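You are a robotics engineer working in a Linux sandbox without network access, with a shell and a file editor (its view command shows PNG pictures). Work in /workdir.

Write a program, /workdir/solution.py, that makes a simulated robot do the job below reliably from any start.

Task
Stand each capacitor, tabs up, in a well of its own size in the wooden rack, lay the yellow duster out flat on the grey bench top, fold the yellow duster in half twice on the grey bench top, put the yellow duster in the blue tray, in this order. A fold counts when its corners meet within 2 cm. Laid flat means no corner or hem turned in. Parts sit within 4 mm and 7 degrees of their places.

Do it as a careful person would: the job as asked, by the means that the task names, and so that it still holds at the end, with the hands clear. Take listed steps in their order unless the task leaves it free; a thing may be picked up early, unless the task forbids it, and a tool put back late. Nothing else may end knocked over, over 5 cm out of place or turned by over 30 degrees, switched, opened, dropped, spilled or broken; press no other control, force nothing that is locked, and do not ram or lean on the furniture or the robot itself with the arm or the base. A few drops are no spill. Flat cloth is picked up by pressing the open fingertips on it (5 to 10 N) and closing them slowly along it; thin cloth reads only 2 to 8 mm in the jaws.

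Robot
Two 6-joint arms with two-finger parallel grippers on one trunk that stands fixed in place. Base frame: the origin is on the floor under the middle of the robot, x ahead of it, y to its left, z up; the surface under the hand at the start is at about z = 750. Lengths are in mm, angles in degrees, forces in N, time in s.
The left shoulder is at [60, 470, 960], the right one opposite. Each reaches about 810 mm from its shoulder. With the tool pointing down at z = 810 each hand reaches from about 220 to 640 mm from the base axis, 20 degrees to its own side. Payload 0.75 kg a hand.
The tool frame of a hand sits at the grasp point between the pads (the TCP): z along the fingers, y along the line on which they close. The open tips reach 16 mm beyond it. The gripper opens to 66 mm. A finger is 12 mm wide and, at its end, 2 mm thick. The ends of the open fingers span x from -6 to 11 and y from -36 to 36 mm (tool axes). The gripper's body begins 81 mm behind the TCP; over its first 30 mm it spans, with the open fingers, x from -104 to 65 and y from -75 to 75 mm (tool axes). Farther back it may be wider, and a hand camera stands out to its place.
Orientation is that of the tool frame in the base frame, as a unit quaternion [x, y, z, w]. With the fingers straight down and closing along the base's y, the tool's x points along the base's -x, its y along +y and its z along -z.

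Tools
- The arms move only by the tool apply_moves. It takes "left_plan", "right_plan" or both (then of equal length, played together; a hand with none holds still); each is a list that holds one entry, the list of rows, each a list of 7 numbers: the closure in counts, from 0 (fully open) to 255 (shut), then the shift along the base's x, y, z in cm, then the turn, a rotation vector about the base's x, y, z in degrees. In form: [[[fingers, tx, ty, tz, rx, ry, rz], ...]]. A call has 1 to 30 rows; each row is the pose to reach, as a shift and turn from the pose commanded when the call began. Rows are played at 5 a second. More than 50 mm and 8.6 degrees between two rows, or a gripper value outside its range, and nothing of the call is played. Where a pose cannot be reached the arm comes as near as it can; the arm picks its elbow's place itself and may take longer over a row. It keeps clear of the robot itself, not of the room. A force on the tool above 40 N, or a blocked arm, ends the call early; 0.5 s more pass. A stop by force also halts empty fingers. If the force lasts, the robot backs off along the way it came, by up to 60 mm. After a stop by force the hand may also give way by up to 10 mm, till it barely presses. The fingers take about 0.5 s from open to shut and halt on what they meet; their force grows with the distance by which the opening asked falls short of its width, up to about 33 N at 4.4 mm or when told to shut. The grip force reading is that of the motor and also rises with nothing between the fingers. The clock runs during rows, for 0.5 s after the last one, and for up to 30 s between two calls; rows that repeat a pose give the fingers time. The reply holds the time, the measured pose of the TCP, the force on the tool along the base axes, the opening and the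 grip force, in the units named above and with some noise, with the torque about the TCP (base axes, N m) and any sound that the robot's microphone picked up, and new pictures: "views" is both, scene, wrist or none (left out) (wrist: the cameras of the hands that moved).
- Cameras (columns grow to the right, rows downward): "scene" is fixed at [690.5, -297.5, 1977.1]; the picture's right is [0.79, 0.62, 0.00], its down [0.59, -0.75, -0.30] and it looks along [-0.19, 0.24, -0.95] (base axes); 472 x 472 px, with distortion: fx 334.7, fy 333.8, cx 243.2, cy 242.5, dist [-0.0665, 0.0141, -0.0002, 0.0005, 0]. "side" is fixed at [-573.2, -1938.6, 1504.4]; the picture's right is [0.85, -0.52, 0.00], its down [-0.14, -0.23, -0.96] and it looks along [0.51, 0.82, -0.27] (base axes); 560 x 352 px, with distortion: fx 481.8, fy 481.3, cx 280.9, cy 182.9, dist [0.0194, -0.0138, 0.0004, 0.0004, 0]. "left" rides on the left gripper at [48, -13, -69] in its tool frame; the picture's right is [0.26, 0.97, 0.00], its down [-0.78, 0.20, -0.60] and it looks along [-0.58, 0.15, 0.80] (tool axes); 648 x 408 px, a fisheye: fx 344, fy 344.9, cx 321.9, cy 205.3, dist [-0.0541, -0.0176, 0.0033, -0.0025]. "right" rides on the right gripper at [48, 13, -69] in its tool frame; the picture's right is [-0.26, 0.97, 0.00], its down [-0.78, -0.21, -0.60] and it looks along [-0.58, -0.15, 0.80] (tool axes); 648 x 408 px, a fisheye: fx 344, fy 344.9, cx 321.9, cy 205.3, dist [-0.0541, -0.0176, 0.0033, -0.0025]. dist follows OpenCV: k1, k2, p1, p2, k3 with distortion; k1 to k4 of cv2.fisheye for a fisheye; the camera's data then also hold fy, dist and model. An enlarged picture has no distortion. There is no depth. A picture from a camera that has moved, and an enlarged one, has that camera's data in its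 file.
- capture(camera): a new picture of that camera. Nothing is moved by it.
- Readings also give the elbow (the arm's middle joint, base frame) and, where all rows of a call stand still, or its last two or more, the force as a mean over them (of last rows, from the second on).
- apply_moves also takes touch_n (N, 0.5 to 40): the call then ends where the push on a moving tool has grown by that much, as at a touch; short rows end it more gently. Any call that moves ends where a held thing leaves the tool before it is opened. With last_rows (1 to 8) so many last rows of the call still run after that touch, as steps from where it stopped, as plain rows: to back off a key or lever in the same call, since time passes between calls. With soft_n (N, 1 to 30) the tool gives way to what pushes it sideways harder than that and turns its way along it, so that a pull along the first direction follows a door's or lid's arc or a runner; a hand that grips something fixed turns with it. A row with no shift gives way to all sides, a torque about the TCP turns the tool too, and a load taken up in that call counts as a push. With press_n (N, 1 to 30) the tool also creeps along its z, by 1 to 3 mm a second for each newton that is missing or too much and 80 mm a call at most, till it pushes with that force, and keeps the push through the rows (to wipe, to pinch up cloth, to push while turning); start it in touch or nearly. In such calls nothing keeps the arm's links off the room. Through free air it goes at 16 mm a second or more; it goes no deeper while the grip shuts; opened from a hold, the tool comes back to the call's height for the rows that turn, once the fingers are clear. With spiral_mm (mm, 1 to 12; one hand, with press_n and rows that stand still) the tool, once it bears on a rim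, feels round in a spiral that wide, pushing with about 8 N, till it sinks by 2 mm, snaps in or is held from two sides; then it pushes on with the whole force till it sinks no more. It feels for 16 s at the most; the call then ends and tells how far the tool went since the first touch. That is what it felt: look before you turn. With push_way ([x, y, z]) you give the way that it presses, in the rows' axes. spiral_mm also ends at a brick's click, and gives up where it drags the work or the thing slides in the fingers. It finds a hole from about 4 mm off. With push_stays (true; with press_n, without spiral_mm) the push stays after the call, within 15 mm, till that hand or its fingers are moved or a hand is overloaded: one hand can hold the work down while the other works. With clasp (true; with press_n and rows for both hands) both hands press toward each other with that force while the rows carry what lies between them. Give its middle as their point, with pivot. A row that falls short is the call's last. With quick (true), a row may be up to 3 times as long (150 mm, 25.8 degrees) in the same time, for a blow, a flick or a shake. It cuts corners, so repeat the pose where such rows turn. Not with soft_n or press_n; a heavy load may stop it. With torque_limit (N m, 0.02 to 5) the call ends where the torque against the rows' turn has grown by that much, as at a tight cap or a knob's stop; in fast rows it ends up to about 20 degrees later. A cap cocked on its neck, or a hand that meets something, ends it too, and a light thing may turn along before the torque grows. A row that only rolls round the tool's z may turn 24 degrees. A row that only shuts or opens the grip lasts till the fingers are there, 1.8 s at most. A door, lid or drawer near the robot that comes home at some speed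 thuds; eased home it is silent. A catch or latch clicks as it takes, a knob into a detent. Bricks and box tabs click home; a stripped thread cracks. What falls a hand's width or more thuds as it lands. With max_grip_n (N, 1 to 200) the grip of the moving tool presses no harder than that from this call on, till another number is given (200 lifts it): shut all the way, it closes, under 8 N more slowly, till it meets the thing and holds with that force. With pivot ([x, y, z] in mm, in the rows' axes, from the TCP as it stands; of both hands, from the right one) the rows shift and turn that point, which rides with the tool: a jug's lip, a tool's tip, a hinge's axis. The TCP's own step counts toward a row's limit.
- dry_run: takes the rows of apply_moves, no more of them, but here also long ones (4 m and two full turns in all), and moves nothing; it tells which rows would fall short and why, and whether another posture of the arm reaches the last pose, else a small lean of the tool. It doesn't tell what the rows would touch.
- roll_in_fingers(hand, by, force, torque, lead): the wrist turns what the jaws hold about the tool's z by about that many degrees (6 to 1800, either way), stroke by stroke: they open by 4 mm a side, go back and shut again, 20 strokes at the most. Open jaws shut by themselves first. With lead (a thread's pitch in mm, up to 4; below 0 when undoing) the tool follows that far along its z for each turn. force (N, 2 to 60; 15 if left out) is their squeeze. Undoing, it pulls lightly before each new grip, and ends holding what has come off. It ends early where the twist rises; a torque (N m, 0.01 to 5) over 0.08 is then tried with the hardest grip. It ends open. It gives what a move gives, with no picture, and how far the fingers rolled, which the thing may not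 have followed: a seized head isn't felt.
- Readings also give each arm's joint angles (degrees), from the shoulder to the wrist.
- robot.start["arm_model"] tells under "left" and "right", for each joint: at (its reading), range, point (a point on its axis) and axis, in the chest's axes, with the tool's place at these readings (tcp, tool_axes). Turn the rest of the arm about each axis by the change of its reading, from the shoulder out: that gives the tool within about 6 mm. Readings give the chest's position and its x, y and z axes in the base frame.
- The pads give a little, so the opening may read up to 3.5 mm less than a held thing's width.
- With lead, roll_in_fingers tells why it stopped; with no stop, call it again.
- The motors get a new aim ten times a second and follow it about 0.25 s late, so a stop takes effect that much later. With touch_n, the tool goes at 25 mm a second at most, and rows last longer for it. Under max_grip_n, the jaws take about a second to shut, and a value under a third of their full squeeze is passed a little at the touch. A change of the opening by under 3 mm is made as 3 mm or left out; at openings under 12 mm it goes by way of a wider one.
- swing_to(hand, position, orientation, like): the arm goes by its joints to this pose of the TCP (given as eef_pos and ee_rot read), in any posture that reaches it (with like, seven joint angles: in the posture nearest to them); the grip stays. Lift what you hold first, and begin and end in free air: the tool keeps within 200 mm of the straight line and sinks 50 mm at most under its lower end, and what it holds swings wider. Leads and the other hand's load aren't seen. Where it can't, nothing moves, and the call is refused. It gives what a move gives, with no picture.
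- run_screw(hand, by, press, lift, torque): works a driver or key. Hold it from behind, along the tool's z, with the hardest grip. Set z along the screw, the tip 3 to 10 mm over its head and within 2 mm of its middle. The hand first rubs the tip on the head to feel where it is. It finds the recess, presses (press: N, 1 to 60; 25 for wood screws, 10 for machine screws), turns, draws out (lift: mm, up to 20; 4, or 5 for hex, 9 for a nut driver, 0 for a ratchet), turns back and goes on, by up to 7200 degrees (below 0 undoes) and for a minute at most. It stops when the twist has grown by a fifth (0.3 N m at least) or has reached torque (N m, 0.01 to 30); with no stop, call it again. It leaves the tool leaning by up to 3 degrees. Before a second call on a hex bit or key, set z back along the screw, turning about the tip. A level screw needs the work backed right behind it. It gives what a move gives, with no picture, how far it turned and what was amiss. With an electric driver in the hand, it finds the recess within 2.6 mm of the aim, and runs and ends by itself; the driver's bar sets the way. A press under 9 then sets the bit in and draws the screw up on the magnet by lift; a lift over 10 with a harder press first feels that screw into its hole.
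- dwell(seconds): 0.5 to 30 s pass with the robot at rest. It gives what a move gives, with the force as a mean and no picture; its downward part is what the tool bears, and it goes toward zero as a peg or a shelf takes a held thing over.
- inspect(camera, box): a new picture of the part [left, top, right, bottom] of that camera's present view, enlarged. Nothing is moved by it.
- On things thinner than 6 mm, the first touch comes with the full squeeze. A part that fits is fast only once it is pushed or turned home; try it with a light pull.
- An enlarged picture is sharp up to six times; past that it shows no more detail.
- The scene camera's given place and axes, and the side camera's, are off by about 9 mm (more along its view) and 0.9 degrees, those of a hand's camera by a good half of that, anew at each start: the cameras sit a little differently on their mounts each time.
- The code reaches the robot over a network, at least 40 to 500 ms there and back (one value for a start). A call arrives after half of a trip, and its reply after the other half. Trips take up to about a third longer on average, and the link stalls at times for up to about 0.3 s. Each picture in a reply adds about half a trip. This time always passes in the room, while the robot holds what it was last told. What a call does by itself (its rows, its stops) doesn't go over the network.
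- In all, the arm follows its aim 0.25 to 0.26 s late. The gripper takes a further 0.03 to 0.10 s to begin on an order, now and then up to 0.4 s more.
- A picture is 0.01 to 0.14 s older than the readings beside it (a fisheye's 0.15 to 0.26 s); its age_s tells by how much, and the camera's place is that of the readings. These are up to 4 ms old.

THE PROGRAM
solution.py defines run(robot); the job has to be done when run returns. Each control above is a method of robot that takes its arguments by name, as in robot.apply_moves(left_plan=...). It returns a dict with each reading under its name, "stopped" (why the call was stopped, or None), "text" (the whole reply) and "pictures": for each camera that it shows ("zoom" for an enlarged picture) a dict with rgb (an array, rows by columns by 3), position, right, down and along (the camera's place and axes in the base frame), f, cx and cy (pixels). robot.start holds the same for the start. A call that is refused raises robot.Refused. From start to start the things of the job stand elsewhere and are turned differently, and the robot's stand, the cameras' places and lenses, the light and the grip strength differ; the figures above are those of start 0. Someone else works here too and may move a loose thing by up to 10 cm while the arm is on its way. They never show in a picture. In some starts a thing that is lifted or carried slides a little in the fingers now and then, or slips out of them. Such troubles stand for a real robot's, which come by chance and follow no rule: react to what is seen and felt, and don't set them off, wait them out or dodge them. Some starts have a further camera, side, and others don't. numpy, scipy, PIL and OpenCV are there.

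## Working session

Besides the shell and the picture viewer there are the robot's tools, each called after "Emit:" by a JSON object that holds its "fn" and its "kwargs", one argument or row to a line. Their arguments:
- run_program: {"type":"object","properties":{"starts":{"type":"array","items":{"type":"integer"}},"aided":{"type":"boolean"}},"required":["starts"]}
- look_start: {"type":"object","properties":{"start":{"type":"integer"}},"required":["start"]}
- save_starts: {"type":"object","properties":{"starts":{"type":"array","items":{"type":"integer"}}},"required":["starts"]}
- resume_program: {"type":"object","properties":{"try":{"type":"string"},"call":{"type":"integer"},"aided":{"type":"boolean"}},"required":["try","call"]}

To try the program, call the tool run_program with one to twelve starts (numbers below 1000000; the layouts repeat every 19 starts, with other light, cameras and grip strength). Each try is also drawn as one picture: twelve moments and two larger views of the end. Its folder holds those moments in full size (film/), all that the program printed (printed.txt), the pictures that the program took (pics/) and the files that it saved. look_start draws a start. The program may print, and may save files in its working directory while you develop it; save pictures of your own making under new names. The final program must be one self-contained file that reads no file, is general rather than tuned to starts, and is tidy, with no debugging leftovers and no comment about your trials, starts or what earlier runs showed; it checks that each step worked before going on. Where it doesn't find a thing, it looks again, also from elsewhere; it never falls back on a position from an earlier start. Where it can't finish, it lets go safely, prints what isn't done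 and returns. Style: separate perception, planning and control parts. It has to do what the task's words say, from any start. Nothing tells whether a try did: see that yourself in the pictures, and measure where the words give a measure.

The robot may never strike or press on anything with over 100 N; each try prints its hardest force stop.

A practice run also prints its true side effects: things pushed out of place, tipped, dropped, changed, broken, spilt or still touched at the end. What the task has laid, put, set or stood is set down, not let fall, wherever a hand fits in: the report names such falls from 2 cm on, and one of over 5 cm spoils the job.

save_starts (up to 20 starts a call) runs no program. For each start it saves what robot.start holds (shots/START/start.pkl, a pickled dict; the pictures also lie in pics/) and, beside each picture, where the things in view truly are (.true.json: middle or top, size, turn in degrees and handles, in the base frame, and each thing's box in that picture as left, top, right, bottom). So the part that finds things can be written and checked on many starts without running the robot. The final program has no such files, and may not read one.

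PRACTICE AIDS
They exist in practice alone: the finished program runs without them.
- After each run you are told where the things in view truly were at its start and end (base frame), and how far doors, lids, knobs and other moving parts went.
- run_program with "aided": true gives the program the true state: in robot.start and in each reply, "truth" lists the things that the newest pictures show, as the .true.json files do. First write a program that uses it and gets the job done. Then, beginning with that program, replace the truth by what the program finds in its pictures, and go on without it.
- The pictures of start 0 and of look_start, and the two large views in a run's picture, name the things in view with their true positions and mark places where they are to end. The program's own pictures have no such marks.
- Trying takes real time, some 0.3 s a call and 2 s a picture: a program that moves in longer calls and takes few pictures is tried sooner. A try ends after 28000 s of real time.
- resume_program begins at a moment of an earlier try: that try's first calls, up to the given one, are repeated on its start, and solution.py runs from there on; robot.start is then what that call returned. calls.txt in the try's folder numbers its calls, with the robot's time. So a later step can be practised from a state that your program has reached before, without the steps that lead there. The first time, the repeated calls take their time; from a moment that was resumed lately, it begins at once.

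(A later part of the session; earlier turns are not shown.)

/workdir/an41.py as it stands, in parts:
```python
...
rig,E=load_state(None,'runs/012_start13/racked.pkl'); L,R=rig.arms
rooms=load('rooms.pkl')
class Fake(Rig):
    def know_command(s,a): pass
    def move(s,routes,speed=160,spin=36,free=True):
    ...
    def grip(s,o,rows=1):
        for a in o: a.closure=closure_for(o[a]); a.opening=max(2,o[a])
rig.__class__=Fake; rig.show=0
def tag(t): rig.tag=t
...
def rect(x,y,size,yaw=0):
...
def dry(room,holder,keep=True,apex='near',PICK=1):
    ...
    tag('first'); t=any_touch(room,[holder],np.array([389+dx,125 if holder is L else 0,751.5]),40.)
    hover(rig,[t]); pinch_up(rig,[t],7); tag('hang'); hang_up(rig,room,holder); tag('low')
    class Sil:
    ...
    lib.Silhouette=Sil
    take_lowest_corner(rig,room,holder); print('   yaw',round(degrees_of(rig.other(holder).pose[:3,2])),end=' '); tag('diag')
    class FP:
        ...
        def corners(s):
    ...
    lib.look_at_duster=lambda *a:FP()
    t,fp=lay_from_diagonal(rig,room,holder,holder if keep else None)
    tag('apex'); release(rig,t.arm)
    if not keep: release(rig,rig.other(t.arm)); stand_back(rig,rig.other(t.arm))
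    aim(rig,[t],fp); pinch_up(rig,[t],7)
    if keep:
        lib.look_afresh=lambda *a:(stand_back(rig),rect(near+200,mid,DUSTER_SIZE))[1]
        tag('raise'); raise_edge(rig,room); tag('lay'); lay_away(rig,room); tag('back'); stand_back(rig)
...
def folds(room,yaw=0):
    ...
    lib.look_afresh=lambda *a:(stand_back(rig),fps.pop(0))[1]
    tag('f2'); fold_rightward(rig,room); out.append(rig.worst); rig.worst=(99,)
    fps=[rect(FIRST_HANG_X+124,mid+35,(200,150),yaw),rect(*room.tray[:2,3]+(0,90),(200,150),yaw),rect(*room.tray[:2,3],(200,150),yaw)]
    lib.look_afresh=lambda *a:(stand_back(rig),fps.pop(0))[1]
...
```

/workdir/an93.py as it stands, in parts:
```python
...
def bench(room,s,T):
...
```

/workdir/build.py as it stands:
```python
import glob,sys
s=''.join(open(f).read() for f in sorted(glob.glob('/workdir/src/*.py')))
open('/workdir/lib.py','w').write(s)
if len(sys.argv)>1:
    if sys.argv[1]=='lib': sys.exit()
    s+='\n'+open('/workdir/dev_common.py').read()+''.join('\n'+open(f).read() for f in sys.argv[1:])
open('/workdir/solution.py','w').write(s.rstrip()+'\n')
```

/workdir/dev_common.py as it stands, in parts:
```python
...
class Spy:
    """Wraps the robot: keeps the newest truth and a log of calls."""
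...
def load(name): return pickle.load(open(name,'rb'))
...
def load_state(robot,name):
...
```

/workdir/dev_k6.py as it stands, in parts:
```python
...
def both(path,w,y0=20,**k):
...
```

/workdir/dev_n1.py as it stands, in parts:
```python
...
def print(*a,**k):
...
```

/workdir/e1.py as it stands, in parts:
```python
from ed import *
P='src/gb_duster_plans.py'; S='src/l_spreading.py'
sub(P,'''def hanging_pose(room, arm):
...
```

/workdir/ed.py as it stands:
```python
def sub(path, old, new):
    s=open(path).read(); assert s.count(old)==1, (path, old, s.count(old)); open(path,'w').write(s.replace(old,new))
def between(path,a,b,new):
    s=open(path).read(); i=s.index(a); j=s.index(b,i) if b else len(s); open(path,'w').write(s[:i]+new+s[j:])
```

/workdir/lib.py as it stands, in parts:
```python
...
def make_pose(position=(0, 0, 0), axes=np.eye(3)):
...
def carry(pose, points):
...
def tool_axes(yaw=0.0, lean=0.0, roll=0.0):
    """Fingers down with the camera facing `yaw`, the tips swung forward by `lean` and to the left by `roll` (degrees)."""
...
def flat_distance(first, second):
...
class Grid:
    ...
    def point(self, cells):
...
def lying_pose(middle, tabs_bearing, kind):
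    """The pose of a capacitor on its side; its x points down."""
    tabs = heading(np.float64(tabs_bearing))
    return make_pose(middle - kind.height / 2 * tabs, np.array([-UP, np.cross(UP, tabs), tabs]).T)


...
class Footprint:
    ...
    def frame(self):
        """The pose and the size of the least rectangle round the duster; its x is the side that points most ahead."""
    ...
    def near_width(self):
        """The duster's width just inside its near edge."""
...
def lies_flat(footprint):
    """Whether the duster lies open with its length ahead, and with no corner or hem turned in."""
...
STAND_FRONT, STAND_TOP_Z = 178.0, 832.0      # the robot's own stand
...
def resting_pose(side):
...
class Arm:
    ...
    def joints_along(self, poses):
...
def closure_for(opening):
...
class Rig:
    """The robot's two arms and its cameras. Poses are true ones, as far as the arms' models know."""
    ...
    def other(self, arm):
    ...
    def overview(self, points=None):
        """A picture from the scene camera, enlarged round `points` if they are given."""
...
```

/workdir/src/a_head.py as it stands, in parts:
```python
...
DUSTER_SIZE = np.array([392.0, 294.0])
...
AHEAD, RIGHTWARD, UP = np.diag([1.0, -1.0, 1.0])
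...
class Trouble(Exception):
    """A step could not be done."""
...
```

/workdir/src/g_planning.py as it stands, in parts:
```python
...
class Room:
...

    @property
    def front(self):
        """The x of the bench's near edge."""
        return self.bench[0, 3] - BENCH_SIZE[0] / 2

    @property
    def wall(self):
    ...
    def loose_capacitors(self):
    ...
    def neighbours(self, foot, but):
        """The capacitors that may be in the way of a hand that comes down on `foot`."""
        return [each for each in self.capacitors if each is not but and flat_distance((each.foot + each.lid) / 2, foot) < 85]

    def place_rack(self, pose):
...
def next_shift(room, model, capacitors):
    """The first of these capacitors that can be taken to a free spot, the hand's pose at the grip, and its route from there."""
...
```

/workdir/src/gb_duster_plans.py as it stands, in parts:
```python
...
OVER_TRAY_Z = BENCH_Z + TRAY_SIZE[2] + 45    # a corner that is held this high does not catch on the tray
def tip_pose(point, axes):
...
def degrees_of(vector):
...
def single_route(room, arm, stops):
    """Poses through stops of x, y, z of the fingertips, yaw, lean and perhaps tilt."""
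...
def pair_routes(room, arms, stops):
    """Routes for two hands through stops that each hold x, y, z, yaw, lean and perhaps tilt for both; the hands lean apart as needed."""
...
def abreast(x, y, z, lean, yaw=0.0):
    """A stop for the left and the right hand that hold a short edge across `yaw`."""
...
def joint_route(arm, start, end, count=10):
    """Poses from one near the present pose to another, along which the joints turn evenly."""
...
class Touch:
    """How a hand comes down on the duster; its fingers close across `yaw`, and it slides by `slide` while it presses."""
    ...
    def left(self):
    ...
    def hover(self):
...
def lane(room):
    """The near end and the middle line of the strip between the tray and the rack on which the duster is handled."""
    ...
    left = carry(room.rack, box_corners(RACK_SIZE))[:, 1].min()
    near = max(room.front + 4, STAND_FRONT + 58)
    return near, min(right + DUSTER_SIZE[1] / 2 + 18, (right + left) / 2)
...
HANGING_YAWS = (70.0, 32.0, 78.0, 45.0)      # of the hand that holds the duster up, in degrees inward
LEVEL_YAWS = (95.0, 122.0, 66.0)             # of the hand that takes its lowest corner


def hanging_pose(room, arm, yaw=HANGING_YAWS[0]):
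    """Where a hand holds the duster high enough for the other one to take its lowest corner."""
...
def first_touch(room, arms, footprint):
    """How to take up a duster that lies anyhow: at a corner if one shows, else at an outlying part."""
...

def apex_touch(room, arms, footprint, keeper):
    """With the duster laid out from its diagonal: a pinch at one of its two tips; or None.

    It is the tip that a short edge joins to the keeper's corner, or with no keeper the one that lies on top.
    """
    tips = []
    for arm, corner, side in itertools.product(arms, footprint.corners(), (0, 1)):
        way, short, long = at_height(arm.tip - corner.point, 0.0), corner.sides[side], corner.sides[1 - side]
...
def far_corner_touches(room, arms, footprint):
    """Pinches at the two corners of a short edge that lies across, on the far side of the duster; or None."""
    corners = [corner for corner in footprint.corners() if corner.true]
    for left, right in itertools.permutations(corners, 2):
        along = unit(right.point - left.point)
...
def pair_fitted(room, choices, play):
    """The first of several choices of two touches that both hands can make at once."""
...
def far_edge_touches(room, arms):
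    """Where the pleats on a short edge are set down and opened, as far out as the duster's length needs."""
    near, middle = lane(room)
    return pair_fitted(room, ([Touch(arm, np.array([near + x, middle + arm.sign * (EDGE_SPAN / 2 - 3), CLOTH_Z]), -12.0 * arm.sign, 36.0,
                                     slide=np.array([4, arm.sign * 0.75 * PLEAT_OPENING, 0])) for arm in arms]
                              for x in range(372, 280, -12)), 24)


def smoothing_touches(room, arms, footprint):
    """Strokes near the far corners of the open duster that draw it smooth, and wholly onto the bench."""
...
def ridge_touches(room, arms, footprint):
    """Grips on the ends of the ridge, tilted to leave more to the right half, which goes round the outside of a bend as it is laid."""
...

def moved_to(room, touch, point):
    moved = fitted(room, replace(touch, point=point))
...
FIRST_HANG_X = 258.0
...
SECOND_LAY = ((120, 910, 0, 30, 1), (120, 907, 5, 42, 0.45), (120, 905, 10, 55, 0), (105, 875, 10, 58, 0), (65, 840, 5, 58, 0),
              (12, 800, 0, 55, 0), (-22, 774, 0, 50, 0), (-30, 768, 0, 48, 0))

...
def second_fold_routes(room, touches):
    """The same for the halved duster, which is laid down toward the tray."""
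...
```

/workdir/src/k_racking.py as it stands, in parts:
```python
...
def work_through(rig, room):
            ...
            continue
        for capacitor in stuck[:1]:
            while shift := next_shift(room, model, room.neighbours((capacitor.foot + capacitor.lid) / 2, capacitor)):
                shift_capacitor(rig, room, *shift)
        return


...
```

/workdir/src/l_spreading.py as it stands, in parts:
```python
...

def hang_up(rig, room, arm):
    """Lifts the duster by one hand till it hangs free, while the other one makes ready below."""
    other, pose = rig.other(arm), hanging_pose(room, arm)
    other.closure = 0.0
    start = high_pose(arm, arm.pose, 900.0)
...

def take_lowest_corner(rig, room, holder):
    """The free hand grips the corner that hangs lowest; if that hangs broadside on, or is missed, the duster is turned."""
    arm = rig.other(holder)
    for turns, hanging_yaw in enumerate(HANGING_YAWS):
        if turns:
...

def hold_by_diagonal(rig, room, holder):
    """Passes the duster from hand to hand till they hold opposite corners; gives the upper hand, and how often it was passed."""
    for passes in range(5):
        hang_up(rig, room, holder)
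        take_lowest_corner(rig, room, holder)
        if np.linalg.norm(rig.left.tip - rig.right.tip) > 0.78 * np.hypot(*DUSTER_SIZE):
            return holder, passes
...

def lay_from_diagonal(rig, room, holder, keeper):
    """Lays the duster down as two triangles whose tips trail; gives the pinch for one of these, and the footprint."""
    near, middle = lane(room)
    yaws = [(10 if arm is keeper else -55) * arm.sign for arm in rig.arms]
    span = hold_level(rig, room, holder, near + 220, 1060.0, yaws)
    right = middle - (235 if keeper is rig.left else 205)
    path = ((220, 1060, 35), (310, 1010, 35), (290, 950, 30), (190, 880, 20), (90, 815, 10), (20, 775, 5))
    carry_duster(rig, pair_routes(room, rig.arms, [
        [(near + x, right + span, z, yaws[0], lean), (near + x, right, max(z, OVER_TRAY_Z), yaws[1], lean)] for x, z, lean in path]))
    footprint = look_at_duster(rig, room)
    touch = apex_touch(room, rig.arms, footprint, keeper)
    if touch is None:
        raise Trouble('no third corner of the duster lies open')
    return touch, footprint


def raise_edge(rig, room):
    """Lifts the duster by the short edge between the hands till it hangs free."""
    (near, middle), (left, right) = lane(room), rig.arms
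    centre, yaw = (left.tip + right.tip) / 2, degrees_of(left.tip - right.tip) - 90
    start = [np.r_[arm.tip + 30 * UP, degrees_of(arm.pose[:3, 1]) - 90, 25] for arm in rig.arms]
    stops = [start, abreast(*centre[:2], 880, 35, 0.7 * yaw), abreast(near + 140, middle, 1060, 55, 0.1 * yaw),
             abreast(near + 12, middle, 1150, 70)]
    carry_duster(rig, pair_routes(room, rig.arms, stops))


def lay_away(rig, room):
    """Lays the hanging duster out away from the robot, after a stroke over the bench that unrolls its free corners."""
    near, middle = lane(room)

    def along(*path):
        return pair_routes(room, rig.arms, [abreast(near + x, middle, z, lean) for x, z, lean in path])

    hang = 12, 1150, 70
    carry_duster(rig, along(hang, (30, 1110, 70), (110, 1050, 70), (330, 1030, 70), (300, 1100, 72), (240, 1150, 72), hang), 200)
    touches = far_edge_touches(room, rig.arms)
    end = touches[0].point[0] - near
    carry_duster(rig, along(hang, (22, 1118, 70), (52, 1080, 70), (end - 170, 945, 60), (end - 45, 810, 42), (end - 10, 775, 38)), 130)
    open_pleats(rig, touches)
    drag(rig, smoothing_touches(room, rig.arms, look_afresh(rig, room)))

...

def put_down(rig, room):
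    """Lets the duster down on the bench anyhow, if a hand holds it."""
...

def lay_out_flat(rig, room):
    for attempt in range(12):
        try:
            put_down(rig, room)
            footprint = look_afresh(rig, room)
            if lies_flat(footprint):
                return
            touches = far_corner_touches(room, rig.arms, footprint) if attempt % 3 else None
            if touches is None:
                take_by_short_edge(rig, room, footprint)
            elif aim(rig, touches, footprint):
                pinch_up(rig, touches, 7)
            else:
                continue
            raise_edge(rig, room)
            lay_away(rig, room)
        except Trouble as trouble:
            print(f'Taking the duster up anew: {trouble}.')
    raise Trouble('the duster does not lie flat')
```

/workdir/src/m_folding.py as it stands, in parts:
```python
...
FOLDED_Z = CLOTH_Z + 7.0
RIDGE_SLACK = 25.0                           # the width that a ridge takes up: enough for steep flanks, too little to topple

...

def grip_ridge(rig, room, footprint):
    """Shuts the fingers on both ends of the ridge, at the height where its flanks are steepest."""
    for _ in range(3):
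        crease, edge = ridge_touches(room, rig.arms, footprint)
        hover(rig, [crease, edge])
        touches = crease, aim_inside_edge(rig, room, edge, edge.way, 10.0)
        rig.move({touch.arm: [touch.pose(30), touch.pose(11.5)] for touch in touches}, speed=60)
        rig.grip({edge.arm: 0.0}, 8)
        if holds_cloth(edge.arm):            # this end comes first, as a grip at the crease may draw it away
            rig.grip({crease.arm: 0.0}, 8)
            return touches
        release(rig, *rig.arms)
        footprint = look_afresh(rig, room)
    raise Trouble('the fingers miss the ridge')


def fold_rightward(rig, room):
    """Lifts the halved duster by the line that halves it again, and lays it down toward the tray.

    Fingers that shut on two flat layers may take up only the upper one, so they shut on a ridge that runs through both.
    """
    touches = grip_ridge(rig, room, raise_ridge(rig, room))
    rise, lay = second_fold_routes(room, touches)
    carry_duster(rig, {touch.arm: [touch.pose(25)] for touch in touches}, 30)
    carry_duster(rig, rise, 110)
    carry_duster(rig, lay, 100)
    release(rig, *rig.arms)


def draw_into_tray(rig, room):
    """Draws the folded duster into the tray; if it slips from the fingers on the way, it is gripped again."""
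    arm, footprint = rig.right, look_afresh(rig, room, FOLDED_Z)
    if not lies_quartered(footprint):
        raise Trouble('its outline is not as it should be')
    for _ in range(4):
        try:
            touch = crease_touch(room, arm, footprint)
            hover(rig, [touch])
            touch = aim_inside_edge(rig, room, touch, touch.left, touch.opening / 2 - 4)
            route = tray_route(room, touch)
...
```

```bash
cd /workdir && python3 - <<'E'
from ed import *
k='src/k_racking.py'
sub(k,'''        for capacitor in stuck[:1]:
            while shift := next_shift(room, model, room.neighbours((capacitor.foot + capacitor.lid) / 2, capacitor)):
                shift_capacitor(rig, room, *shift)
        return
''','''        for neighbour in room.neighbours(stuck[0].middle, stuck[0]) if stuck else ():
            if shift := next_shift(room, model, [neighbour]):
                shift_capacitor(rig, room, *shift)
        return
''')
sub('src/g_planning.py','flat_distance((each.foot + each.lid) / 2, foot)','flat_distance(each.middle, foot)')
sub('src/d_capacitors.py','''    @property
    def upright(self):''','''    @property
    def middle(self):
        return (self.foot + self.lid) / 2

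    @property
    def upright(self):''')
E
grep -n 'foot + .*lid\|lid + .*foot' src/*.py; python3 build.py lib; for d in -4 -8; do python3 an93.py end $d; python3 an93.py all $d | egrep '^(9|10|12|15|0|2) '; done
```

```text
src/d_capacitors.py:24:        return (self.foot + self.lid) / 2
src/d_capacitors.py:219:            return np.r_[edges[0].misses(view, foot + lid[0] + x[3] * spreads[3] * lid[2]),
15 648.3601644407744 blu1:2 |1s
12 647.4986006684496 blu1:7 SHIFT white w3 [ 508.  388.  758.] SHIFT black w6 [ 579.  275.  758.] SHIFT silver w4 [ 572.  336.  758.] |3s SHIFT silver wNone [ 544.  282.  796.] |2s sil4:18 bla6:18 bla7:18 whi3:18 SHIFT silver wNone [ 294.  335.  768.] |0s sil5:17 |0s
0 8 whi2:18 sil4:18 bla6:18 blu0:18 bla7:18 blu1:18 whi3:18 sil5:7 |2s
2 8 bla6:18 bla7:18 blu0:14 whi2:18 sil4:16 whi3:18 blu1:9 sil5:8 |7s
9 8 whi2:16 bla6:13 sil4:15 sil5:17 blu0:17 bla7:15 whi3:17 blu1:2 |6s
10 8 sil4:18 whi2:18 bla6:18 blu0:18 whi3:18 bla7:18 sil5:17 SHIFT blue wNone [ 428.  604.  750.] |5s blu1:18 |0s
12 8 blu0:18 sil4:18 bla6:18 whi2:18 sil5:18 bla7:18 whi3:18 blu1:7 |3s
15 8 sil4:17 bla6:18 whi2:18 bla7:18 blu0:15 whi3:18 sil5:6 blu1:-1 |7s
15 644.3601934167082 |4s |4s |4s |5s |5s |4s |5s |4s FAIL
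12 643.4986703702982 blu1:3 SHIFT white w3 [ 508.  388.  758.] SHIFT black w6 [ 579.  275.  758.] SHIFT silver w4 [ 572.  336.  758.] |3s SHIFT silver wNone [ 544.  282.  796.] |2s bla6:18 bla7:18 sil4:17 whi3:18 SHIFT silver wNone [ 414.  355.  768.] |0s sil5:17 |0s
0 8 whi2:18 sil4:18 bla6:18 blu0:18 bla7:18 blu1:18 whi3:18 sil5:4 |2s
2 8 bla6:18 bla7:18 blu0:14 whi2:18 sil4:16 whi3:18 sil5:8 blu1:6 |6s
9 8 whi2:16 bla6:13 sil4:15 sil5:17 blu0:17 bla7:15 whi3:17 SHIFT blue wNone [ 510.  601.  750.] |9s blu1:17 |0s
10 8 sil4:18 whi2:18 bla6:18 blu0:18 whi3:18 bla7:18 sil5:17 SHIFT blue wNone [ 428.  604.  750.] |6s blu1:18 |0s
12 8 blu0:18 sil4:18 bla6:18 whi2:18 sil5:15 bla7:18 whi3:18 blu1:3 |3s
15 8 sil4:17 bla6:18 whi2:18 bla7:18 blu0:15 whi3:18 SHIFT blue wNone [ 539.  603.  750.] |10s blu1:18 SHIFT silver wNone [ 391.  600.  750.] |2s sil5:17 |0s
```

```bash
cd /workdir && sed -i 's/flat_distance(each.middle, foot) < 85/flat_distance(each.middle, foot) < 110/' src/g_planning.py && python3 build.py lib && python3 an93.py end -8; python3 an93.py all 0; python3 - <<'E'
from off import *
rig,E=load_state(None,f'runs/118_start15/end.pkl'); room=E['room']
c=room.loose_capacitors()[0]; print([(e.kind.name,round(flat_distance(e.foot,c.foot))) for e in room.capacitors])
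E
```

```text
15 644.3601934167082 |5s |4s |4s |5s |5s |4s |5s |5s FAIL
12 643.4986703702982 blu1:3 SHIFT white w2 [ 566.  394.  758.] SHIFT white w3 [ 508.  388.  758.] SHIFT black w6 [ 579.  275.  758.] SHIFT silver w4 [ 572.  336.  758.] |4s SHIFT silver wNone [ 544.  282.  796.] |1s sil4:18 bla6:18 whi2:15 bla7:18 whi3:18 SHIFT silver wNone [ 294.  315.  768.] |0s sil5:17 |0s
0 8 whi2:18 sil4:18 bla6:18 blu0:18 bla7:18 blu1:18 whi3:18 sil5:7 |1s
1 8 blu0:17 sil4:18 whi2:18 bla6:18 bla7:17 blu1:17 whi3:18 sil5:12 |1s
2 8 bla6:18 bla7:18 blu0:14 whi2:18 sil4:16 whi3:18 blu1:10 sil5:8 |7s
3 8 sil4:18 blu0:18 bla6:18 whi2:17 blu1:18 whi3:18 bla7:18 sil5:9 |2s
4 8 blu0:16 bla6:18 blu1:17 whi2:16 sil4:16 sil5:17 whi3:17 bla7:18 |1s
5 8 whi2:15 blu0:15 whi3:17 bla6:12 blu1:17 bla7:15 sil4:14 sil5:10 |5s
6 8 blu0:17 sil4:18 bla6:18 whi2:17 blu1:14 bla7:18 whi3:18 sil5:17 |1s
7 8 whi2:16 bla6:18 whi3:18 sil4:16 sil5:17 blu0:13 bla7:18 blu1:17 |2s
8 8 blu0:18 whi2:18 bla6:17 whi3:18 bla7:18 sil4:16 blu1:18 sil5:9 |3s
9 8 whi2:16 bla6:13 sil4:15 sil5:17 blu0:17 bla7:15 whi3:17 blu1:6 |6s
10 8 sil4:18 whi2:18 bla6:18 blu0:18 whi3:18 bla7:18 sil5:17 blu1:4 |4s
11 8 bla6:18 whi2:18 blu0:17 sil4:16 blu1:18 sil5:18 whi3:17 bla7:18 |0s
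12 8 sil4:18 bla6:18 blu0:18 whi2:18 sil5:18 bla7:18 whi3:18 blu1:7 |3s
13 8 blu0:16 bla6:13 sil4:14 sil5:17 whi2:15 whi3:17 bla7:16 blu1:17 |4s
14 8 whi2:18 whi3:18 sil4:17 bla6:15 blu0:17 bla7:16 blu1:17 sil5:16 |1s
15 8 sil4:17 bla6:18 whi2:18 bla7:18 blu0:15 whi3:18 sil5:9 blu1:-1 |7s
16 8 sil4:18 whi2:18 bla6:18 blu0:18 whi3:18 bla7:18 blu1:18 sil5:9 |2s
17 8 sil4:17 whi2:17 whi3:18 bla6:16 bla7:18 blu0:13 blu1:17 sil5:16 |2s
18 8 bla6:18 sil4:17 blu0:17 blu1:15 whi2:17 sil5:18 bla7:18 whi3:17 |0s
[('white', 165), ('white', 164), ('black', 284), ('black', 283), ('blue', 113), ('silver', 222), ('silver', 221), ('blue', 0)]
```

```bash
cd /workdir && python3 - <<'E'
from ed import *
sub('src/g_planning.py','''comes down on `foot`."""
        return [each for each in self.capacitors if each is not but and flat_distance(each.middle, foot) < 110]
''','''comes down on `foot`, the nearest first."""
        near = [each for each in self.capacitors if each is not but and flat_distance(each.middle, foot) < 125]
        return sorted(near, key=lambda each: flat_distance(each.middle, foot))
''')
sub('src/k_racking.py','''                shift_capacitor(rig, room, *shift)
        return
''','''                shift_capacitor(rig, room, *shift)
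                if next_shift(room, model, stuck[:1]):
                    break
        return
''')
E
python3 build.py lib && python3 an93.py end -8; python3 an93.py all 0
```

```text
0 8 whi2:18 sil4:18 bla6:18 blu0:18 bla7:18 blu1:18 whi3:18 sil5:7 |1s
1 8 blu0:17 sil4:18 whi2:18 bla6:18 bla7:17 blu1:17 whi3:18 sil5:12 |1s
2 8 bla6:18 bla7:18 blu0:14 whi2:18 sil4:16 whi3:18 blu1:10 sil5:8 |7s
3 8 sil4:18 blu0:18 bla6:18 whi2:17 blu1:18 whi3:18 bla7:18 sil5:9 |2s
4 8 blu0:16 blu1:17 whi2:16 bla6:18 sil4:16 sil5:17 whi3:17 bla7:18 |1s
5 8 whi2:15 blu0:15 whi3:17 bla6:12 blu1:17 bla7:15 sil4:14 sil5:10 |5s
6 8 blu0:17 sil4:18 bla6:18 whi2:17 blu1:14 bla7:18 whi3:18 sil5:17 |1s
7 8 whi2:16 bla6:18 whi3:18 sil4:16 sil5:17 blu0:13 bla7:18 blu1:17 |1s
8 8 blu0:18 whi2:18 bla6:17 whi3:18 bla7:18 sil4:16 blu1:18 sil5:9 |3s
9 8 whi2:16 bla6:13 sil4:15 sil5:17 blu0:17 bla7:15 whi3:17 blu1:6 |6s
10 8 sil4:18 whi2:18 bla6:18 blu0:18 whi3:18 bla7:18 sil5:17 blu1:4 |4s
11 8 bla6:18 whi2:18 blu0:17 sil4:16 blu1:18 sil5:18 whi3:17 bla7:18 |0s
12 8 sil4:18 bla6:18 blu0:18 whi2:18 sil5:18 bla7:18 whi3:18 blu1:7 |3s
13 8 blu0:16 bla6:13 sil4:14 sil5:17 whi2:15 whi3:17 bla7:16 blu1:17 |4s
14 8 whi2:18 whi3:18 sil4:17 bla6:15 blu0:17 bla7:16 blu1:17 sil5:16 |1s
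15 8 sil4:17 bla6:18 whi2:18 bla7:18 whi3:18 sil5:9 blu0:-7 blu1:18 |6s
16 8 sil4:18 whi2:18 bla6:18 blu0:18 whi3:18 bla7:18 blu1:18 sil5:9 |3s
17 8 sil4:17 whi2:17 whi3:18 bla6:16 bla7:18 blu0:13 blu1:17 sil5:16 |2s
18 8 bla6:18 sil4:17 blu0:17 blu1:15 whi2:17 sil5:18 bla7:18 whi3:17 |0s['SHIFT blue w0 [ 574.  495.  758.]', '|7s', 'blu0:16', 'SHIFT blue w0 [ 574.  495.  758.]', '|13s', 'blu0:16', 'SHIFT blue w0 [ 574.  495.  758.]', '|13s', 'blu0:16', 'SHIFT blue w0 [ 574.  495.  758.]', '|13s', 'blu0:16', 'SHIFT blue w0 [ 574.  495.  758.]', '|14s', 'blu0:16', 'SHIFT blue w0 [ 574.  495.  758.]', '|14s', 'blu0:16', 'SHIFT blue w0 [ 574.  495.  758.]', '|14s', 'blu0:16', 'SHIFT blue w0 [ 574.  495.  758.]']
```

```bash
cd /workdir && python3 - <<'E'
from ed import *
g='src/gb_duster_plans.py'; l='src/l_spreading.py'; m='src/m_folding.py'
sub(g,'max(room.front + 4, STAND_FRONT + 58)','max(room.front + 4, STAND_FRONT + 76)')
sub(g,'''def apex_touch(room, arms, footprint, keeper):
    """With the duster laid out from its diagonal: a pinch at one of its two tips; or None.

    It is the tip that a short edge joins to the keeper's corner, or with no keeper the one that lies on top.
    """
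    tips = []
    for arm, corner, side in itertools.product(arms, footprint.corners(), (0, 1)):''','''def apex_touch(room, arms, footprint, holders, keeper):
    """With the duster laid out from its diagonal: a pinch at a tip that a short edge joins to a holder's corner; or None.

    The keeper's tip comes first, and then the one that lies on top.
    """
    tips = []
    for arm, corner, side in itertools.product(holders, footprint.corners(), (0, 1)):''')
sub(g,'''    corners = [corner for corner in footprint.corners() if corner.true]
    for left, right in''','''    corners = [corner for corner in footprint.corners() if corner.true and footprint.frame()[1][0] > 0.8 * DUSTER_SIZE[0]]
    for left, right in''')
sub(g,'for x in range(372, 280, -12)), 24)','for x in range(384, 280, -6)), 24)')
sub(g,'''    near, middle = lane(room)
    points = footprint.points
    far, aside = np.percentile(points[:, 0], 99), np.median(points[:, 1])
    shift = np.array([np.clip(near + 12 - np.percentile(points[:, 0], 0.3), 14, 70), np.clip(middle - aside, -30, 30), 0])
''','''    far, aside = np.percentile(footprint.points[:, 0], 99), np.median(footprint.points[:, 1])
    shift = np.array([np.clip(overhang(room, footprint) + 16, 16, 70), np.clip(lane(room)[1] - aside, -30, 30), 0])
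''')
sub(g,'''def smoothing_touches(''','''def overhang(room, footprint):
    """How far the duster reaches out over the bench's near edge."""
    return room.front - np.percentile(footprint.points[:, 0], 0.3)


def smoothing_touches(''')
sub(g,'''def moved_to(''','''def stretching_touches(room, arms, footprint):
    """Strokes that draw the halved duster's sides apart, so that a ridge between them sinks."""
    pose, size = footprint.frame()
    aside = (DUSTER_SIZE[1] - footprint.near_width()) / 2 + 10
    return pair_fitted(room, ([Touch(arm, carry(pose, (ahead, arm.sign * (size[1] / 2 - 30), 0)), degrees_of(-arm.sign * pose[:3, 1]), 24.0,
                                     64.0, arm.sign * aside * pose[:3, 1]) for arm in arms] for ahead in (-25, -45)), 24)


def moved_to(''')
sub(g,'(-30, 768, 0, 48, 0))','(-30, 768, 0, 48, 0), (-46, 767, 0, 41, 0), (-62, 766, 0, 32, 0))')
sub(g,'''LEVEL_YAWS =''','''ANCHOR_YAW = 10.0                            # in degrees outward: a hand that holds on like this leaves room for the other one
LEVEL_YAWS =''')
sub(g,'def hanging_pose(room, arm, yaw=HANGING_YAWS[0]):','def hanging_pose(room, arm, yaw):')

sub(l,'''def hang_up(rig, room, arm):''','''def hang_up(rig, room, arm, yaw):''')
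sub(l,'hanging_pose(room, arm)\n','hanging_pose(room, arm, yaw)\n')
sub(l,'def take_lowest_corner(rig, room, holder):','def take_lowest_corner(rig, room, holder, hanging_yaws):')
sub(l,'enumerate(HANGING_YAWS)','enumerate(hanging_yaws)')
sub(l,'def hold_by_diagonal(rig, room, holder):','def hold_by_diagonal(rig, room, holder, hanging_yaws):')
sub(l,'''        hang_up(rig, room, holder)
        take_lowest_corner(rig, room, holder)
''','''        hang_up(rig, room, holder, hanging_yaws[0])
        take_lowest_corner(rig, room, holder, hanging_yaws)
''')
between(l,'def lay_from_diagonal(','def put_down(','''def lay_from_diagonal(rig, room, holder, keeper):
    """Lays the duster down as two triangles whose tips trail."""
    near, middle = lane(room)
    yaws = [(ANCHOR_YAW if arm is keeper else -55) * arm.sign for arm in rig.arms]
    span = hold_level(rig, room, holder, near + 220, 1060.0, yaws)
    right = middle - (235 if keeper is rig.left else 205)
    path = ((220, 1060, 35), (345, 1015, 40), (320, 955, 32), (200, 880, 20), (100, 815, 10), (30, 775, 5))
    carry_duster(rig, pair_routes(room, rig.arms, [
        [(near + x, right + span, z, yaws[0], lean), (near + x, right, max(z, OVER_TRAY_Z), yaws[1], lean)] for x, z, lean in path]))


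def pinch_apex(rig, room, keeper):
    """One hand goes over to a triangle's tip while the other one keeps the duster from sliding off the bench; gives the first, or None."""
    for _ in range(2):
        footprint = look_at_duster(rig, room)
        touch = apex_touch(room, rig.arms, footprint, filter(holds_cloth, rig.arms), keeper)
        if touch is None:
            break
        anchor = rig.other(touch.arm)
        if holds_cloth(touch.arm):
            release(rig, touch.arm)
            if anchor is not keeper:
                carry_duster(rig, {anchor: single_route(room, anchor, [np.r_[anchor.tip, ANCHOR_YAW * anchor.sign, 5]])})
        if aim(rig, [touch], footprint):
            with suppress(Trouble):
                pinch_up(rig, [touch], 7)
                return touch.arm
            release(rig, touch.arm)
        stand_back(rig, touch.arm)
    return None


def raise_edge(rig, room):
    """Lifts the duster by the short edge between the hands till it hangs free."""
    (near, middle), (left, right) = lane(room), rig.arms
    centre, yaw = (left.tip + right.tip) / 2, degrees_of(left.tip - right.tip) - 90
    start = [np.r_[arm.tip + 30 * UP, degrees_of(arm.pose[:3, 1]) - 90, 25] for arm in rig.arms]
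    stops = [start, abreast(*centre[:2], 880, 35, 0.7 * yaw), abreast(near + 140, middle, 1060, 55, 0.1 * yaw),
             abreast(near + 12, middle, 1150, 70)]
    carry_duster(rig, pair_routes(room, rig.arms, stops))


def lay_away(rig, room):
    """Lays the hanging duster out away from the robot, after a stroke over the bench that unrolls its free corners.

    The hem comes down as near to the robot as can be, if possible before the bench, so that it is dragged to its place.
    """
    near, middle = lane(room)

    def along(*path):
        return pair_routes(room, rig.arms, [abreast(x, middle, z, lean) for x, z, lean in path])

    start = STAND_FRONT + 36
    hang, dip = (start, 1150, 62), np.clip(room.front - start, 0, 35)
    carry_duster(rig, along((near + 12, 1150, 70), (near + 30, 1110, 70), (near + 110, 1050, 70), (near + 330, 1030, 70),
                            (near + 300, 1100, 72), (near + 240, 1150, 72), (near + 12, 1150, 70), hang), 200)
    touches = far_edge_touches(room, rig.arms)
    end = touches[0].point[0]
    carry_duster(rig, along(hang, (start, 1149 - dip, 62), (start + 10, 1118 - dip, 64), (start + 40, 1080 - dip, 68),
                            (end - 170, 945, 60), (end - 45, 810, 42), (end - 10, 775, 38)), 130)
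    open_pleats(rig, touches)
    footprint = look_afresh(rig, room)
    for _ in range(3):
        drag(rig, smoothing_touches(room, rig.arms, footprint))
        footprint = look_afresh(rig, room)
        if overhang(room, footprint) < 2:
            break
    return footprint


def take_by_short_edge(rig, room, footprint):
    """Gets from any heap to a pleat in each hand, at the two ends of a short edge.

    Only a pleat that was pinched on a flat corner lets that corner lie flat again, so it takes two such;
    the hand that has the first one is the keeper.
    """
    touch = first_touch(room, rig.arms, footprint)
    hover(rig, [touch])
    pinch_up(rig, [touch], 10)
    holder, neat = touch.arm, False
    for lays in range(5):
        holder, passes = hold_by_diagonal(rig, room, holder, np.roll(HANGING_YAWS, min(0, 1 - lays)))
        keeper = holder if neat and passes == 0 else None
        lay_from_diagonal(rig, room, holder, keeper)
        pincher = pinch_apex(rig, room, keeper)
        if pincher is not None and rig.other(pincher) is keeper:
            return
        holder = pincher or max(rig.arms, key=lambda arm: (holds_cloth(arm), arm is keeper))
        neat = holder in (pincher, keeper)
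        release(rig, rig.other(holder))
        stand_back(rig, rig.other(holder))
    raise Trouble('the duster does not open out')


''')
between(l,'def lay_out_flat(',None,'''def lay_out_flat(rig, room):
    """Lays the duster out till it lies flat; if only its near end is amiss, it is taken up again by its far corners."""
    footprint, relays = None, 0
    for _ in range(14):
        try:
            if footprint is None:
                put_down(rig, room)
                footprint = look_afresh(rig, room)
            if lies_flat(footprint):
                return
            touches = far_corner_touches(room, rig.arms, footprint) if relays < 2 else None
            relays = 0 if touches is None else relays + 1
            if touches is None:
                take_by_short_edge(rig, room, footprint)
            elif aim(rig, touches, footprint):
                pinch_up(rig, touches, 7)
            else:
                raise Trouble('it is not where it was')
            raise_edge(rig, room)
            footprint = lay_away(rig, room)
        except Trouble as trouble:
            print(f'Taking the duster up anew: {trouble}.')
            footprint = None
    raise Trouble('the duster does not lie flat')
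''')

sub(m,'''RIDGE_SLACK =''','''TWO_LAYERS = 2.85                            # the fingers stay at least this far apart on a ridge that holds both layers
RIDGE_SLACK =''')
between(m,'def grip_ridge(','def draw_into_tray(','''def grip_ridge(rig, room, footprint):
    """Shuts the fingers on both ends of the ridge, where its flanks are steepest; gives the grips, or None if they miss a layer."""
    crease, edge = ridge_touches(room, rig.arms, footprint)
    hover(rig, [crease, edge])
    touches = crease, aim_inside_edge(rig, room, edge, edge.way, 10.0)
    rig.move({touch.arm: [touch.pose(30), touch.pose(11.5)] for touch in touches}, speed=60)
    rig.grip({edge.arm: 0.0}, 8)             # this end comes first, as a grip at the crease may draw it away
    if edge.arm.opening < TWO_LAYERS:
        return release(rig, *rig.arms)
    rig.grip({crease.arm: 0.0}, 8)
    return touches


def flatten_ridge(rig, room):
    for _ in range(3):
        footprint = look_afresh(rig, room)
        if footprint.near_width() > DUSTER_SIZE[1] - 3:
            return
        drag(rig, stretching_touches(room, rig.arms, footprint))


def fold_rightward(rig, room):
    """Lifts the halved duster by the line that halves it again, lays it down toward the tray, and draws its layers straight.

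    Fingers that shut on two flat layers may take up only the upper one, so they shut on a ridge that runs through both.
    """
    for _ in range(4):
        touches = grip_ridge(rig, room, raise_ridge(rig, room))
        if touches is not None:
            rise, lay = second_fold_routes(room, touches)
            carry_duster(rig, {touch.arm: [touch.pose(25)] for touch in touches}, 30)
            carry_duster(rig, rise, 110)
            carry_duster(rig, lay, 100)
            return release(rig, *rig.arms)
        flatten_ridge(rig, room)
    raise Trouble('the fingers miss its lower layer')


''')
# dry run
a='an41.py'
sub(a,"hang_up(rig,room,holder); tag('low')","hang_up(rig,room,holder,70.); tag('low')")
sub(a,"take_lowest_corner(rig,room,holder);","take_lowest_corner(rig,room,holder,HANGING_YAWS);")
between(a,"    t,fp=lay_from_diagonal(","    if keep:\n","""    lay_from_diagonal(rig,room,holder,holder if keep else None)
    tag('apex'); TT=[]; lib.apex_touch=lambda *a:(TT.append(apex_touch(*a)),TT[-1])[1]
    p=pinch_apex(rig,room,holder if keep else None); t=TT[-1]
    if p is None: raise Trouble('no apex')
    if not keep: release(rig,rig.other(p)); stand_back(rig,rig.other(p))
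""")
sub(a,"    tag('f2'); fold_rightward","    tag('f2'); rig.thick=4; fold_rightward")
sub(a,"""        for a in o: a.closure=closure_for(o[a]); a.opening=max(2,o[a])""","""        for a in o: a.closure=closure_for(o[a]); a.opening=max(3,o[a])""")
sub(a,"    fps=[rect(FIRST_HANG_X+124,mid+35,","    tag('str'); drag(rig,stretching_touches(room,rig.arms,rect(FIRST_HANG_X+120,mid,(198,272),yaw))); out.append(rig.worst); rig.worst=(99,)\n    fps=[rect(FIRST_HANG_X+124,mid+10,")
sub(a,"rooms=load('rooms.pkl')","rooms=load('rooms.pkl')\nfor s_,r_ in (rooms.items() if isinstance(rooms,dict) else enumerate(rooms)): r_.bench=make_pose((r_.bench[0,3]-2,114,750))")
E
python3 build.py lib && python3 an41.py 2>&1 | sed 's/np.float64//g; s/array//g' | cut -c1-220; python3 an41.py f all 2>&1 | sed 's/np.float64//g; s/array//g' | cut -c1-330
```

```text
   yaw 114 13 left () ('r', ([ 445.,   92.]), 57, 32) (-2, 'lay', 'right', ([630., -96., 764.])) (42, 'lay') (25, 'lay', 'left') 104
   yaw 114 1 left () ('r', ([ 445.,   92.]), 57, 32) (-6, 'lay', 'left', ([ 629.,  156.,  775.])) (43, 'lay') (25, 'lay', 'left') 104
   yaw 114 11 left () ('r', ([ 445.,   92.]), 57, 32) (4, 'lay', 'right', ([642., -96., 764.])) (48, 'lay') (25, 'lay', 'left') 103
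   yaw 114 15 left () ('r', ([ 445.,   92.]), 57, 32) (-2, 'lay', 'right', ([630., -96., 764.])) (39, 'lay') (25, 'lay', 'left') 104
   yaw -116 1 right () ('l', ([445., -56.]), -57, 23) (-6, 'lay', 'left', ([ 629.,  156.,  775.])) (43, 'lay') (25, 'lay', 'left') 105
   yaw 69 1 left (False, 'far', -1) ('l', ([445., -56.]), -57, 23) (25, 'diag', 'left', ([ 284.,  241.,  775.])) (57, 'apex') (31, 'diag', 'left') 75
   yaw 114 1 left (False,) ('r', ([ 445.,  122.]), 57, 44) (13, 'apex', 'right', ([ 447.,  125.,  758.])) (58, 'apex') (17, 'apex', 'right') 75
   yaw -67 1 right (True, 'near', -1) ('l', ([445., -56.]), -57, 23) (-6, 'lay', 'left', ([ 629.,  156.,  775.])) (43, 'lay') (25, 'lay', 'left') 106
   yaw -116 11 right () ('l', ([445., -56.]), -57, 23) (4, 'lay', 'right', ([642., -96., 764.])) (48, 'lay') (25, 'lay', 'left') 104
   yaw 69 11 left (False, 'far', -1) ('l', ([445., -56.]), -57, 23) (25, 'diag', 'left', ([ 284.,  241.,  775.])) (57, 'apex') (31, 'diag', 'left') 75
   yaw 114 11 left (False,) ('r', ([ 445.,  122.]), 57, 44) (13, 'apex', 'right', ([ 447.,  125.,  758.])) (58, 'apex') (17, 'apex', 'right') 75
   yaw -67 11 right (True, 'near', -1) ('l', ([445., -56.]), -57, 23) (4, 'lay', 'right', ([642., -96., 764.])) (48, 'lay') (25, 'lay', 'left') 105
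0 [('l', ([ 462.,  163.]), -90, 12), ('r', ([ 462., -103.]), 90, 12), (3, 'f1', 'left', ([ 447.,  158.,  811.])), ('l', ([ 463.,   34.]), 1, 9), ('r', ([ 296.,   30.]), 1, 22), (3, 'f2', 'right', ([302., -32., 766.])), (13, 'str', 'right', ([353., -94., 761.]))] (12, 'tray', 'right', ([ 450., -312.,  773.])) (16, 'f2') (15, 'f2'
1 [('l', ([ 462.,  163.]), -90, -21), ('r', ([ 462., -103.]), 90, 12), (5, 'f1', 'left', ([ 463.,  163.,  771.])), ('l', ([ 463.,   34.]), 1, 9), ('r', ([ 296.,   30.]), 1, 22), (3, 'f2', 'right', ([302., -32., 766.])), (13, 'str', 'right', ([353., -94., 761.]))] (12, 'tray', 'right', ([ 450., -312.,  773.])) (13, 'f1') (15, 'f2
2 [('l', ([ 462.,  163.]), -90, 12), ('r', ([ 462., -103.]), 90, 12), (15, 'f1', 'right', ([462., -98., 756.])), ('l', ([ 463.,   34.]), 1, 9), ('r', ([ 296.,   30.]), 1, 22), (-6, 'f2', 'right', ([302., -32., 766.])), (13, 'str', 'right', ([353., -94., 761.]))] (12, 'tray', 'right', ([ 400., -312.,  773.])) (16, 'f2') (15, 'f2'
3 [('l', ([ 462.,  163.]), -90, 12), ('r', ([ 462., -103.]), 90, 12), (15, 'f1', 'right', ([462., -98., 756.])), ('l', ([ 463.,   34.]), 1, 9), ('r', ([ 296.,   30.]), 1, 22), (3, 'f2', 'right', ([302., -32., 766.])), (13, 'str', 'right', ([353., -94., 761.]))] (12, 'tray', 'right', ([ 450., -312.,  773.])) (16, 'f2') (15, 'f2',
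4 [('l', ([ 462.,  163.]), -90, 12), ('r', ([ 462., -103.]), 90, 12), (15, 'f1', 'right', ([462., -98., 756.])), ('l', ([ 463.,   34.]), 1, 9), ('r', ([ 296.,   30.]), 1, 22), (3, 'f2', 'right', ([302., -32., 766.])), (13, 'str', 'right', ([353., -94., 761.]))] (12, 'tray', 'right', ([ 450., -312.,  773.])) (16, 'f2') (15, 'f2',
5 [('l', ([ 462.,  158.]), -90, 12), ('r', ([ 462., -108.]), 90, 12), (10, 'f1', 'left', ([ 473.,  153.,  765.])), ('l', ([ 463.,   29.]), 1, 9), ('r', ([ 296.,   25.]), 1, 22), (3, 'f2', 'right', ([302., -37., 766.])), (9, 'str', 'right', ([353., -99., 761.]))] (12, 'tray', 'right', ([ 450., -312.,  773.])) (16, 'f2') (15, 'f2'
6 [('l', ([ 462.,  163.]), -90, 12), ('r', ([ 462., -103.]), 90, 12), (15, 'f1', 'right', ([462., -98., 756.])), ('l', ([ 463.,   34.]), 1, 9), ('r', ([ 296.,   30.]), 1, 22), (3, 'f2', 'right', ([302., -32., 766.])), (13, 'str', 'right', ([353., -94., 761.]))] (12, 'tray', 'right', ([ 450., -312.,  773.])) (16, 'f2') (15, 'f2',
7 [('l', ([ 462.,  163.]), -90, 12), ('r', ([ 462., -103.]), 90, 12), (15, 'f1', 'right', ([462., -98., 756.])), ('l', ([ 463.,   34.]), 1, 9), ('r', ([ 296.,   30.]), 1, 22), (3, 'f2', 'right', ([302., -32., 766.])), (13, 'str', 'right', ([353., -94., 761.]))] (12, 'tray', 'right', ([ 450., -312.,  773.])) (16, 'f2') (15, 'f2',
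8 [('l', ([ 462.,  163.]), -90, 12), ('r', ([ 462., -103.]), 90, 12), (5, 'f1', 'left', ([ 473.,  158.,  805.])), ('l', ([ 463.,   34.]), 1, 9), ('r', ([ 296.,   30.]), 1, 22), (-6, 'f2', 'right', ([302., -32., 766.])), (13, 'str', 'right', ([353., -94., 761.]))] (12, 'tray', 'right', ([ 400., -312.,  773.])) (16, 'f2') (15, 'f2
9 [('l', ([ 462.,  163.]), -90, 12), ('r', ([ 462., -103.]), 90, 12), (15, 'f1', 'right', ([462., -98., 756.])), ('l', ([ 463.,   34.]), 1, 9), ('r', ([ 296.,   30.]), 1, 22), (3, 'f2', 'right', ([302., -32., 766.])), (13, 'str', 'right', ([353., -94., 761.]))] (12, 'tray', 'right', ([ 450., -312.,  773.])) (16, 'f2') (15, 'f2',
10 [('l', ([ 462.,  163.]), -90, 12), ('r', ([ 462., -103.]), 90, 12), (15, 'f1', 'right', ([462., -98., 756.])), ('l', ([ 463.,   34.]), 1, 9), ('r', ([ 296.,   30.]), 1, 22), (-6, 'f2', 'right', ([302., -32., 766.])), (13, 'str', 'right', ([353., -94., 761.]))] (12, 'tray', 'right', ([ 400., -312.,  773.])) (16, 'f2') (15, 'f2
11 [('l', ([ 462.,  163.]), -90, 12), ('r', ([ 462., -103.]), 90, 12), (15, 'f1', 'right', ([462., -98., 756.])), ('l', ([ 463.,   34.]), 1, 9), ('r', ([ 296.,   30.]), 1, 22), (-6, 'f2', 'right', ([302., -32., 766.])), (13, 'str', 'right', ([353., -94., 761.]))] (12, 'tray', 'right', ([ 400., -312.,  773.])) (16, 'f2') (15, 'f2
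12 [('l', ([ 462.,  163.]), -90, 12), ('r', ([ 462., -103.]), 90, 12), (5, 'f1', 'left', ([ 447.,  158.,  789.])), ('l', ([ 463.,   34.]), 1, 9), ('r', ([ 296.,   30.]), 1, 22), (3, 'f2', 'right', ([302., -32., 766.])), (13, 'str', 'right', ([353., -94., 761.]))] (12, 'tray', 'right', ([ 450., -312.,  773.])) (16, 'f2') (15, 'f2
13 [('l', ([ 462.,  163.]), -90, 12), ('r', ([ 462., -103.]), 90, 12), (15, 'f1', 'right', ([462., -98., 756.])), ('l', ([ 463.,   34.]), 1, 9), ('r', ([ 296.,   30.]), 1, 22), (3, 'f2', 'right', ([302., -32., 766.])), (13, 'str', 'right', ([353., -94., 761.]))] (12, 'tray', 'right', ([ 450., -312.,  773.])) (16, 'f2') (15, 'f2'
14 [('l', ([ 462.,  158.]), -90, 12), ('r', ([ 462., -108.]), 90, 12), (11, 'f1', 'right', ([ 462., -103.,  756.])), ('l', ([ 463.,   29.]), 1, 9), ('r', ([ 296.,   25.]), 1, 22), (3, 'f2', 'right', ([302., -37., 766.])), (10, 'str', 'right', ([353., -98., 761.]))] (12, 'tray', 'right', ([ 450., -312.,  773.])) (16, 'f2') (15, '
15 [('l', ([ 462.,  163.]), -90, 12), ('r', ([ 462., -103.]), 90, 12), (15, 'f1', 'right', ([462., -98., 756.])), ('l', ([ 463.,   34.]), 1, 9), ('r', ([ 296.,   30.]), 1, 22), (3, 'f2', 'right', ([302., -32., 766.])), (13, 'str', 'right', ([353., -94., 761.]))] (12, 'tray', 'right', ([ 450., -312.,  773.])) (16, 'f2') (15, 'f2'
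16 [('l', ([ 462.,  163.]), -90, 12), ('r', ([ 462., -103.]), 90, 12), (11, 'f1', 'left', ([ 473.,  158.,  765.])), ('l', ([ 463.,   34.]), 1, 9), ('r', ([ 296.,   30.]), 1, 22), (-6, 'f2', 'right', ([302., -32., 766.])), (13, 'str', 'right', ([353., -94., 761.]))] (12, 'tray', 'right', ([ 400., -312.,  773.])) (16, 'f2') (15, '
17 [('l', ([ 462.,  163.]), -90, 12), ('r', ([ 462., -103.]), 90, 12), (7, 'f1', 'left', ([ 473.,  158.,  765.])), ('l', ([ 463.,   34.]), 1, 9), ('r', ([ 296.,   30.]), 1, 22), (-6, 'f2', 'right', ([302., -32., 766.])), (13, 'str', 'right', ([353., -94., 761.]))] (12, 'tray', 'right', ([ 400., -312.,  773.])) (16, 'f2') (15, 'f
18 [('l', ([ 462.,  163.]), -90, 12), ('r', ([ 462., -103.]), 90, 12), (15, 'f1', 'right', ([462., -98., 756.])), ('l', ([ 463.,   34.]), 1, 9), ('r', ([ 296.,   30.]), 1, 22), (-6, 'f2', 'right', ([302., -32., 766.])), (13, 'str', 'right', ([353., -94., 761.]))] (12, 'tray', 'right', ([ 400., -312.,  773.])) (16, 'f2') (15, 'f2
```

```bash
cd /workdir && python3 - <<'E'
from ed import *
sub('src/gb_duster_plans.py','(-46, 767, 0, 41, 0), (-62, 766, 0, 32, 0))','(-41, 767, 0, 34, 0), (-61, 766, 0, 24, 0))')
E
python3 build.py lib; python3 an41.py f 2>&1 | sed 's/np.float64//g; s/array//g' | cut -c150-330
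cat > dev_p1.py <<'E'
def run(robot):
    global SPY
    SPY=Spy(robot); rig=Rig(SPY); L,R=rig.arms; room=load('/workdir/rooms.pkl')[11]
    def go(*path):
        routes=pair_routes(room,rig.arms,[abreast(x,30,z,lean) for x,z,lean in path])
        rig.move(routes,free=False); print(path[-1],L.tip,R.tip,[np.degrees(a.joints-a.joints_along([routes[a][-1]])[-1]).round(1) for a in rig.arms],SPY.last['text'][:200].replace('\n',' '))
    rig.move({a:[resting_pose(a.side)] for a in rig.arms}); rig.grip({L:0.,R:0.})
    rig.move({a:joint_route(a,a.pose,tip_pose(s[:3],tool_axes(*s[3:]))) for a,s in zip(rig.arms,abreast(400,30,1100,60))})
    try:
        go((400,1100,60),(266,1150,70)); go((266,1150,70),(214,1150,62)); rig.overview(); go((214,1150,62),(214,1114,62)); go((214,1114,62),(200,1150,62)); go((200,1150,62),(200,1150,72))
    except Trouble as e: print(e)
E
python3 build.py dev_p1.py
```

```text
', ([ 296.,   30.]), 1, 22), (8, 'f2', 'right', ([ 302.,    2.,  770.])), (13, 'str', 'right', ([353., -94., 761.]))] (12, 'tray', 'right', ([ 450., -312.,  773.])) (8, 'str') (10, 
, ([ 296.,   30.]), 1, 22), (4, 'f2', 'right', ([ 302.,    2.,  770.])), (13, 'str', 'right', ([353., -94., 761.]))] (12, 'tray', 'right', ([ 400., -312.,  773.])) (8, 'str') (10, '
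'r', ([ 296.,   25.]), 1, 22), (7, 'f2', 'right', ([302.,  -2., 770.])), (10, 'str', 'right', ([353., -98., 761.]))] (12, 'tray', 'right', ([ 450., -312.,  773.])) (16, 'str') (9, '
```

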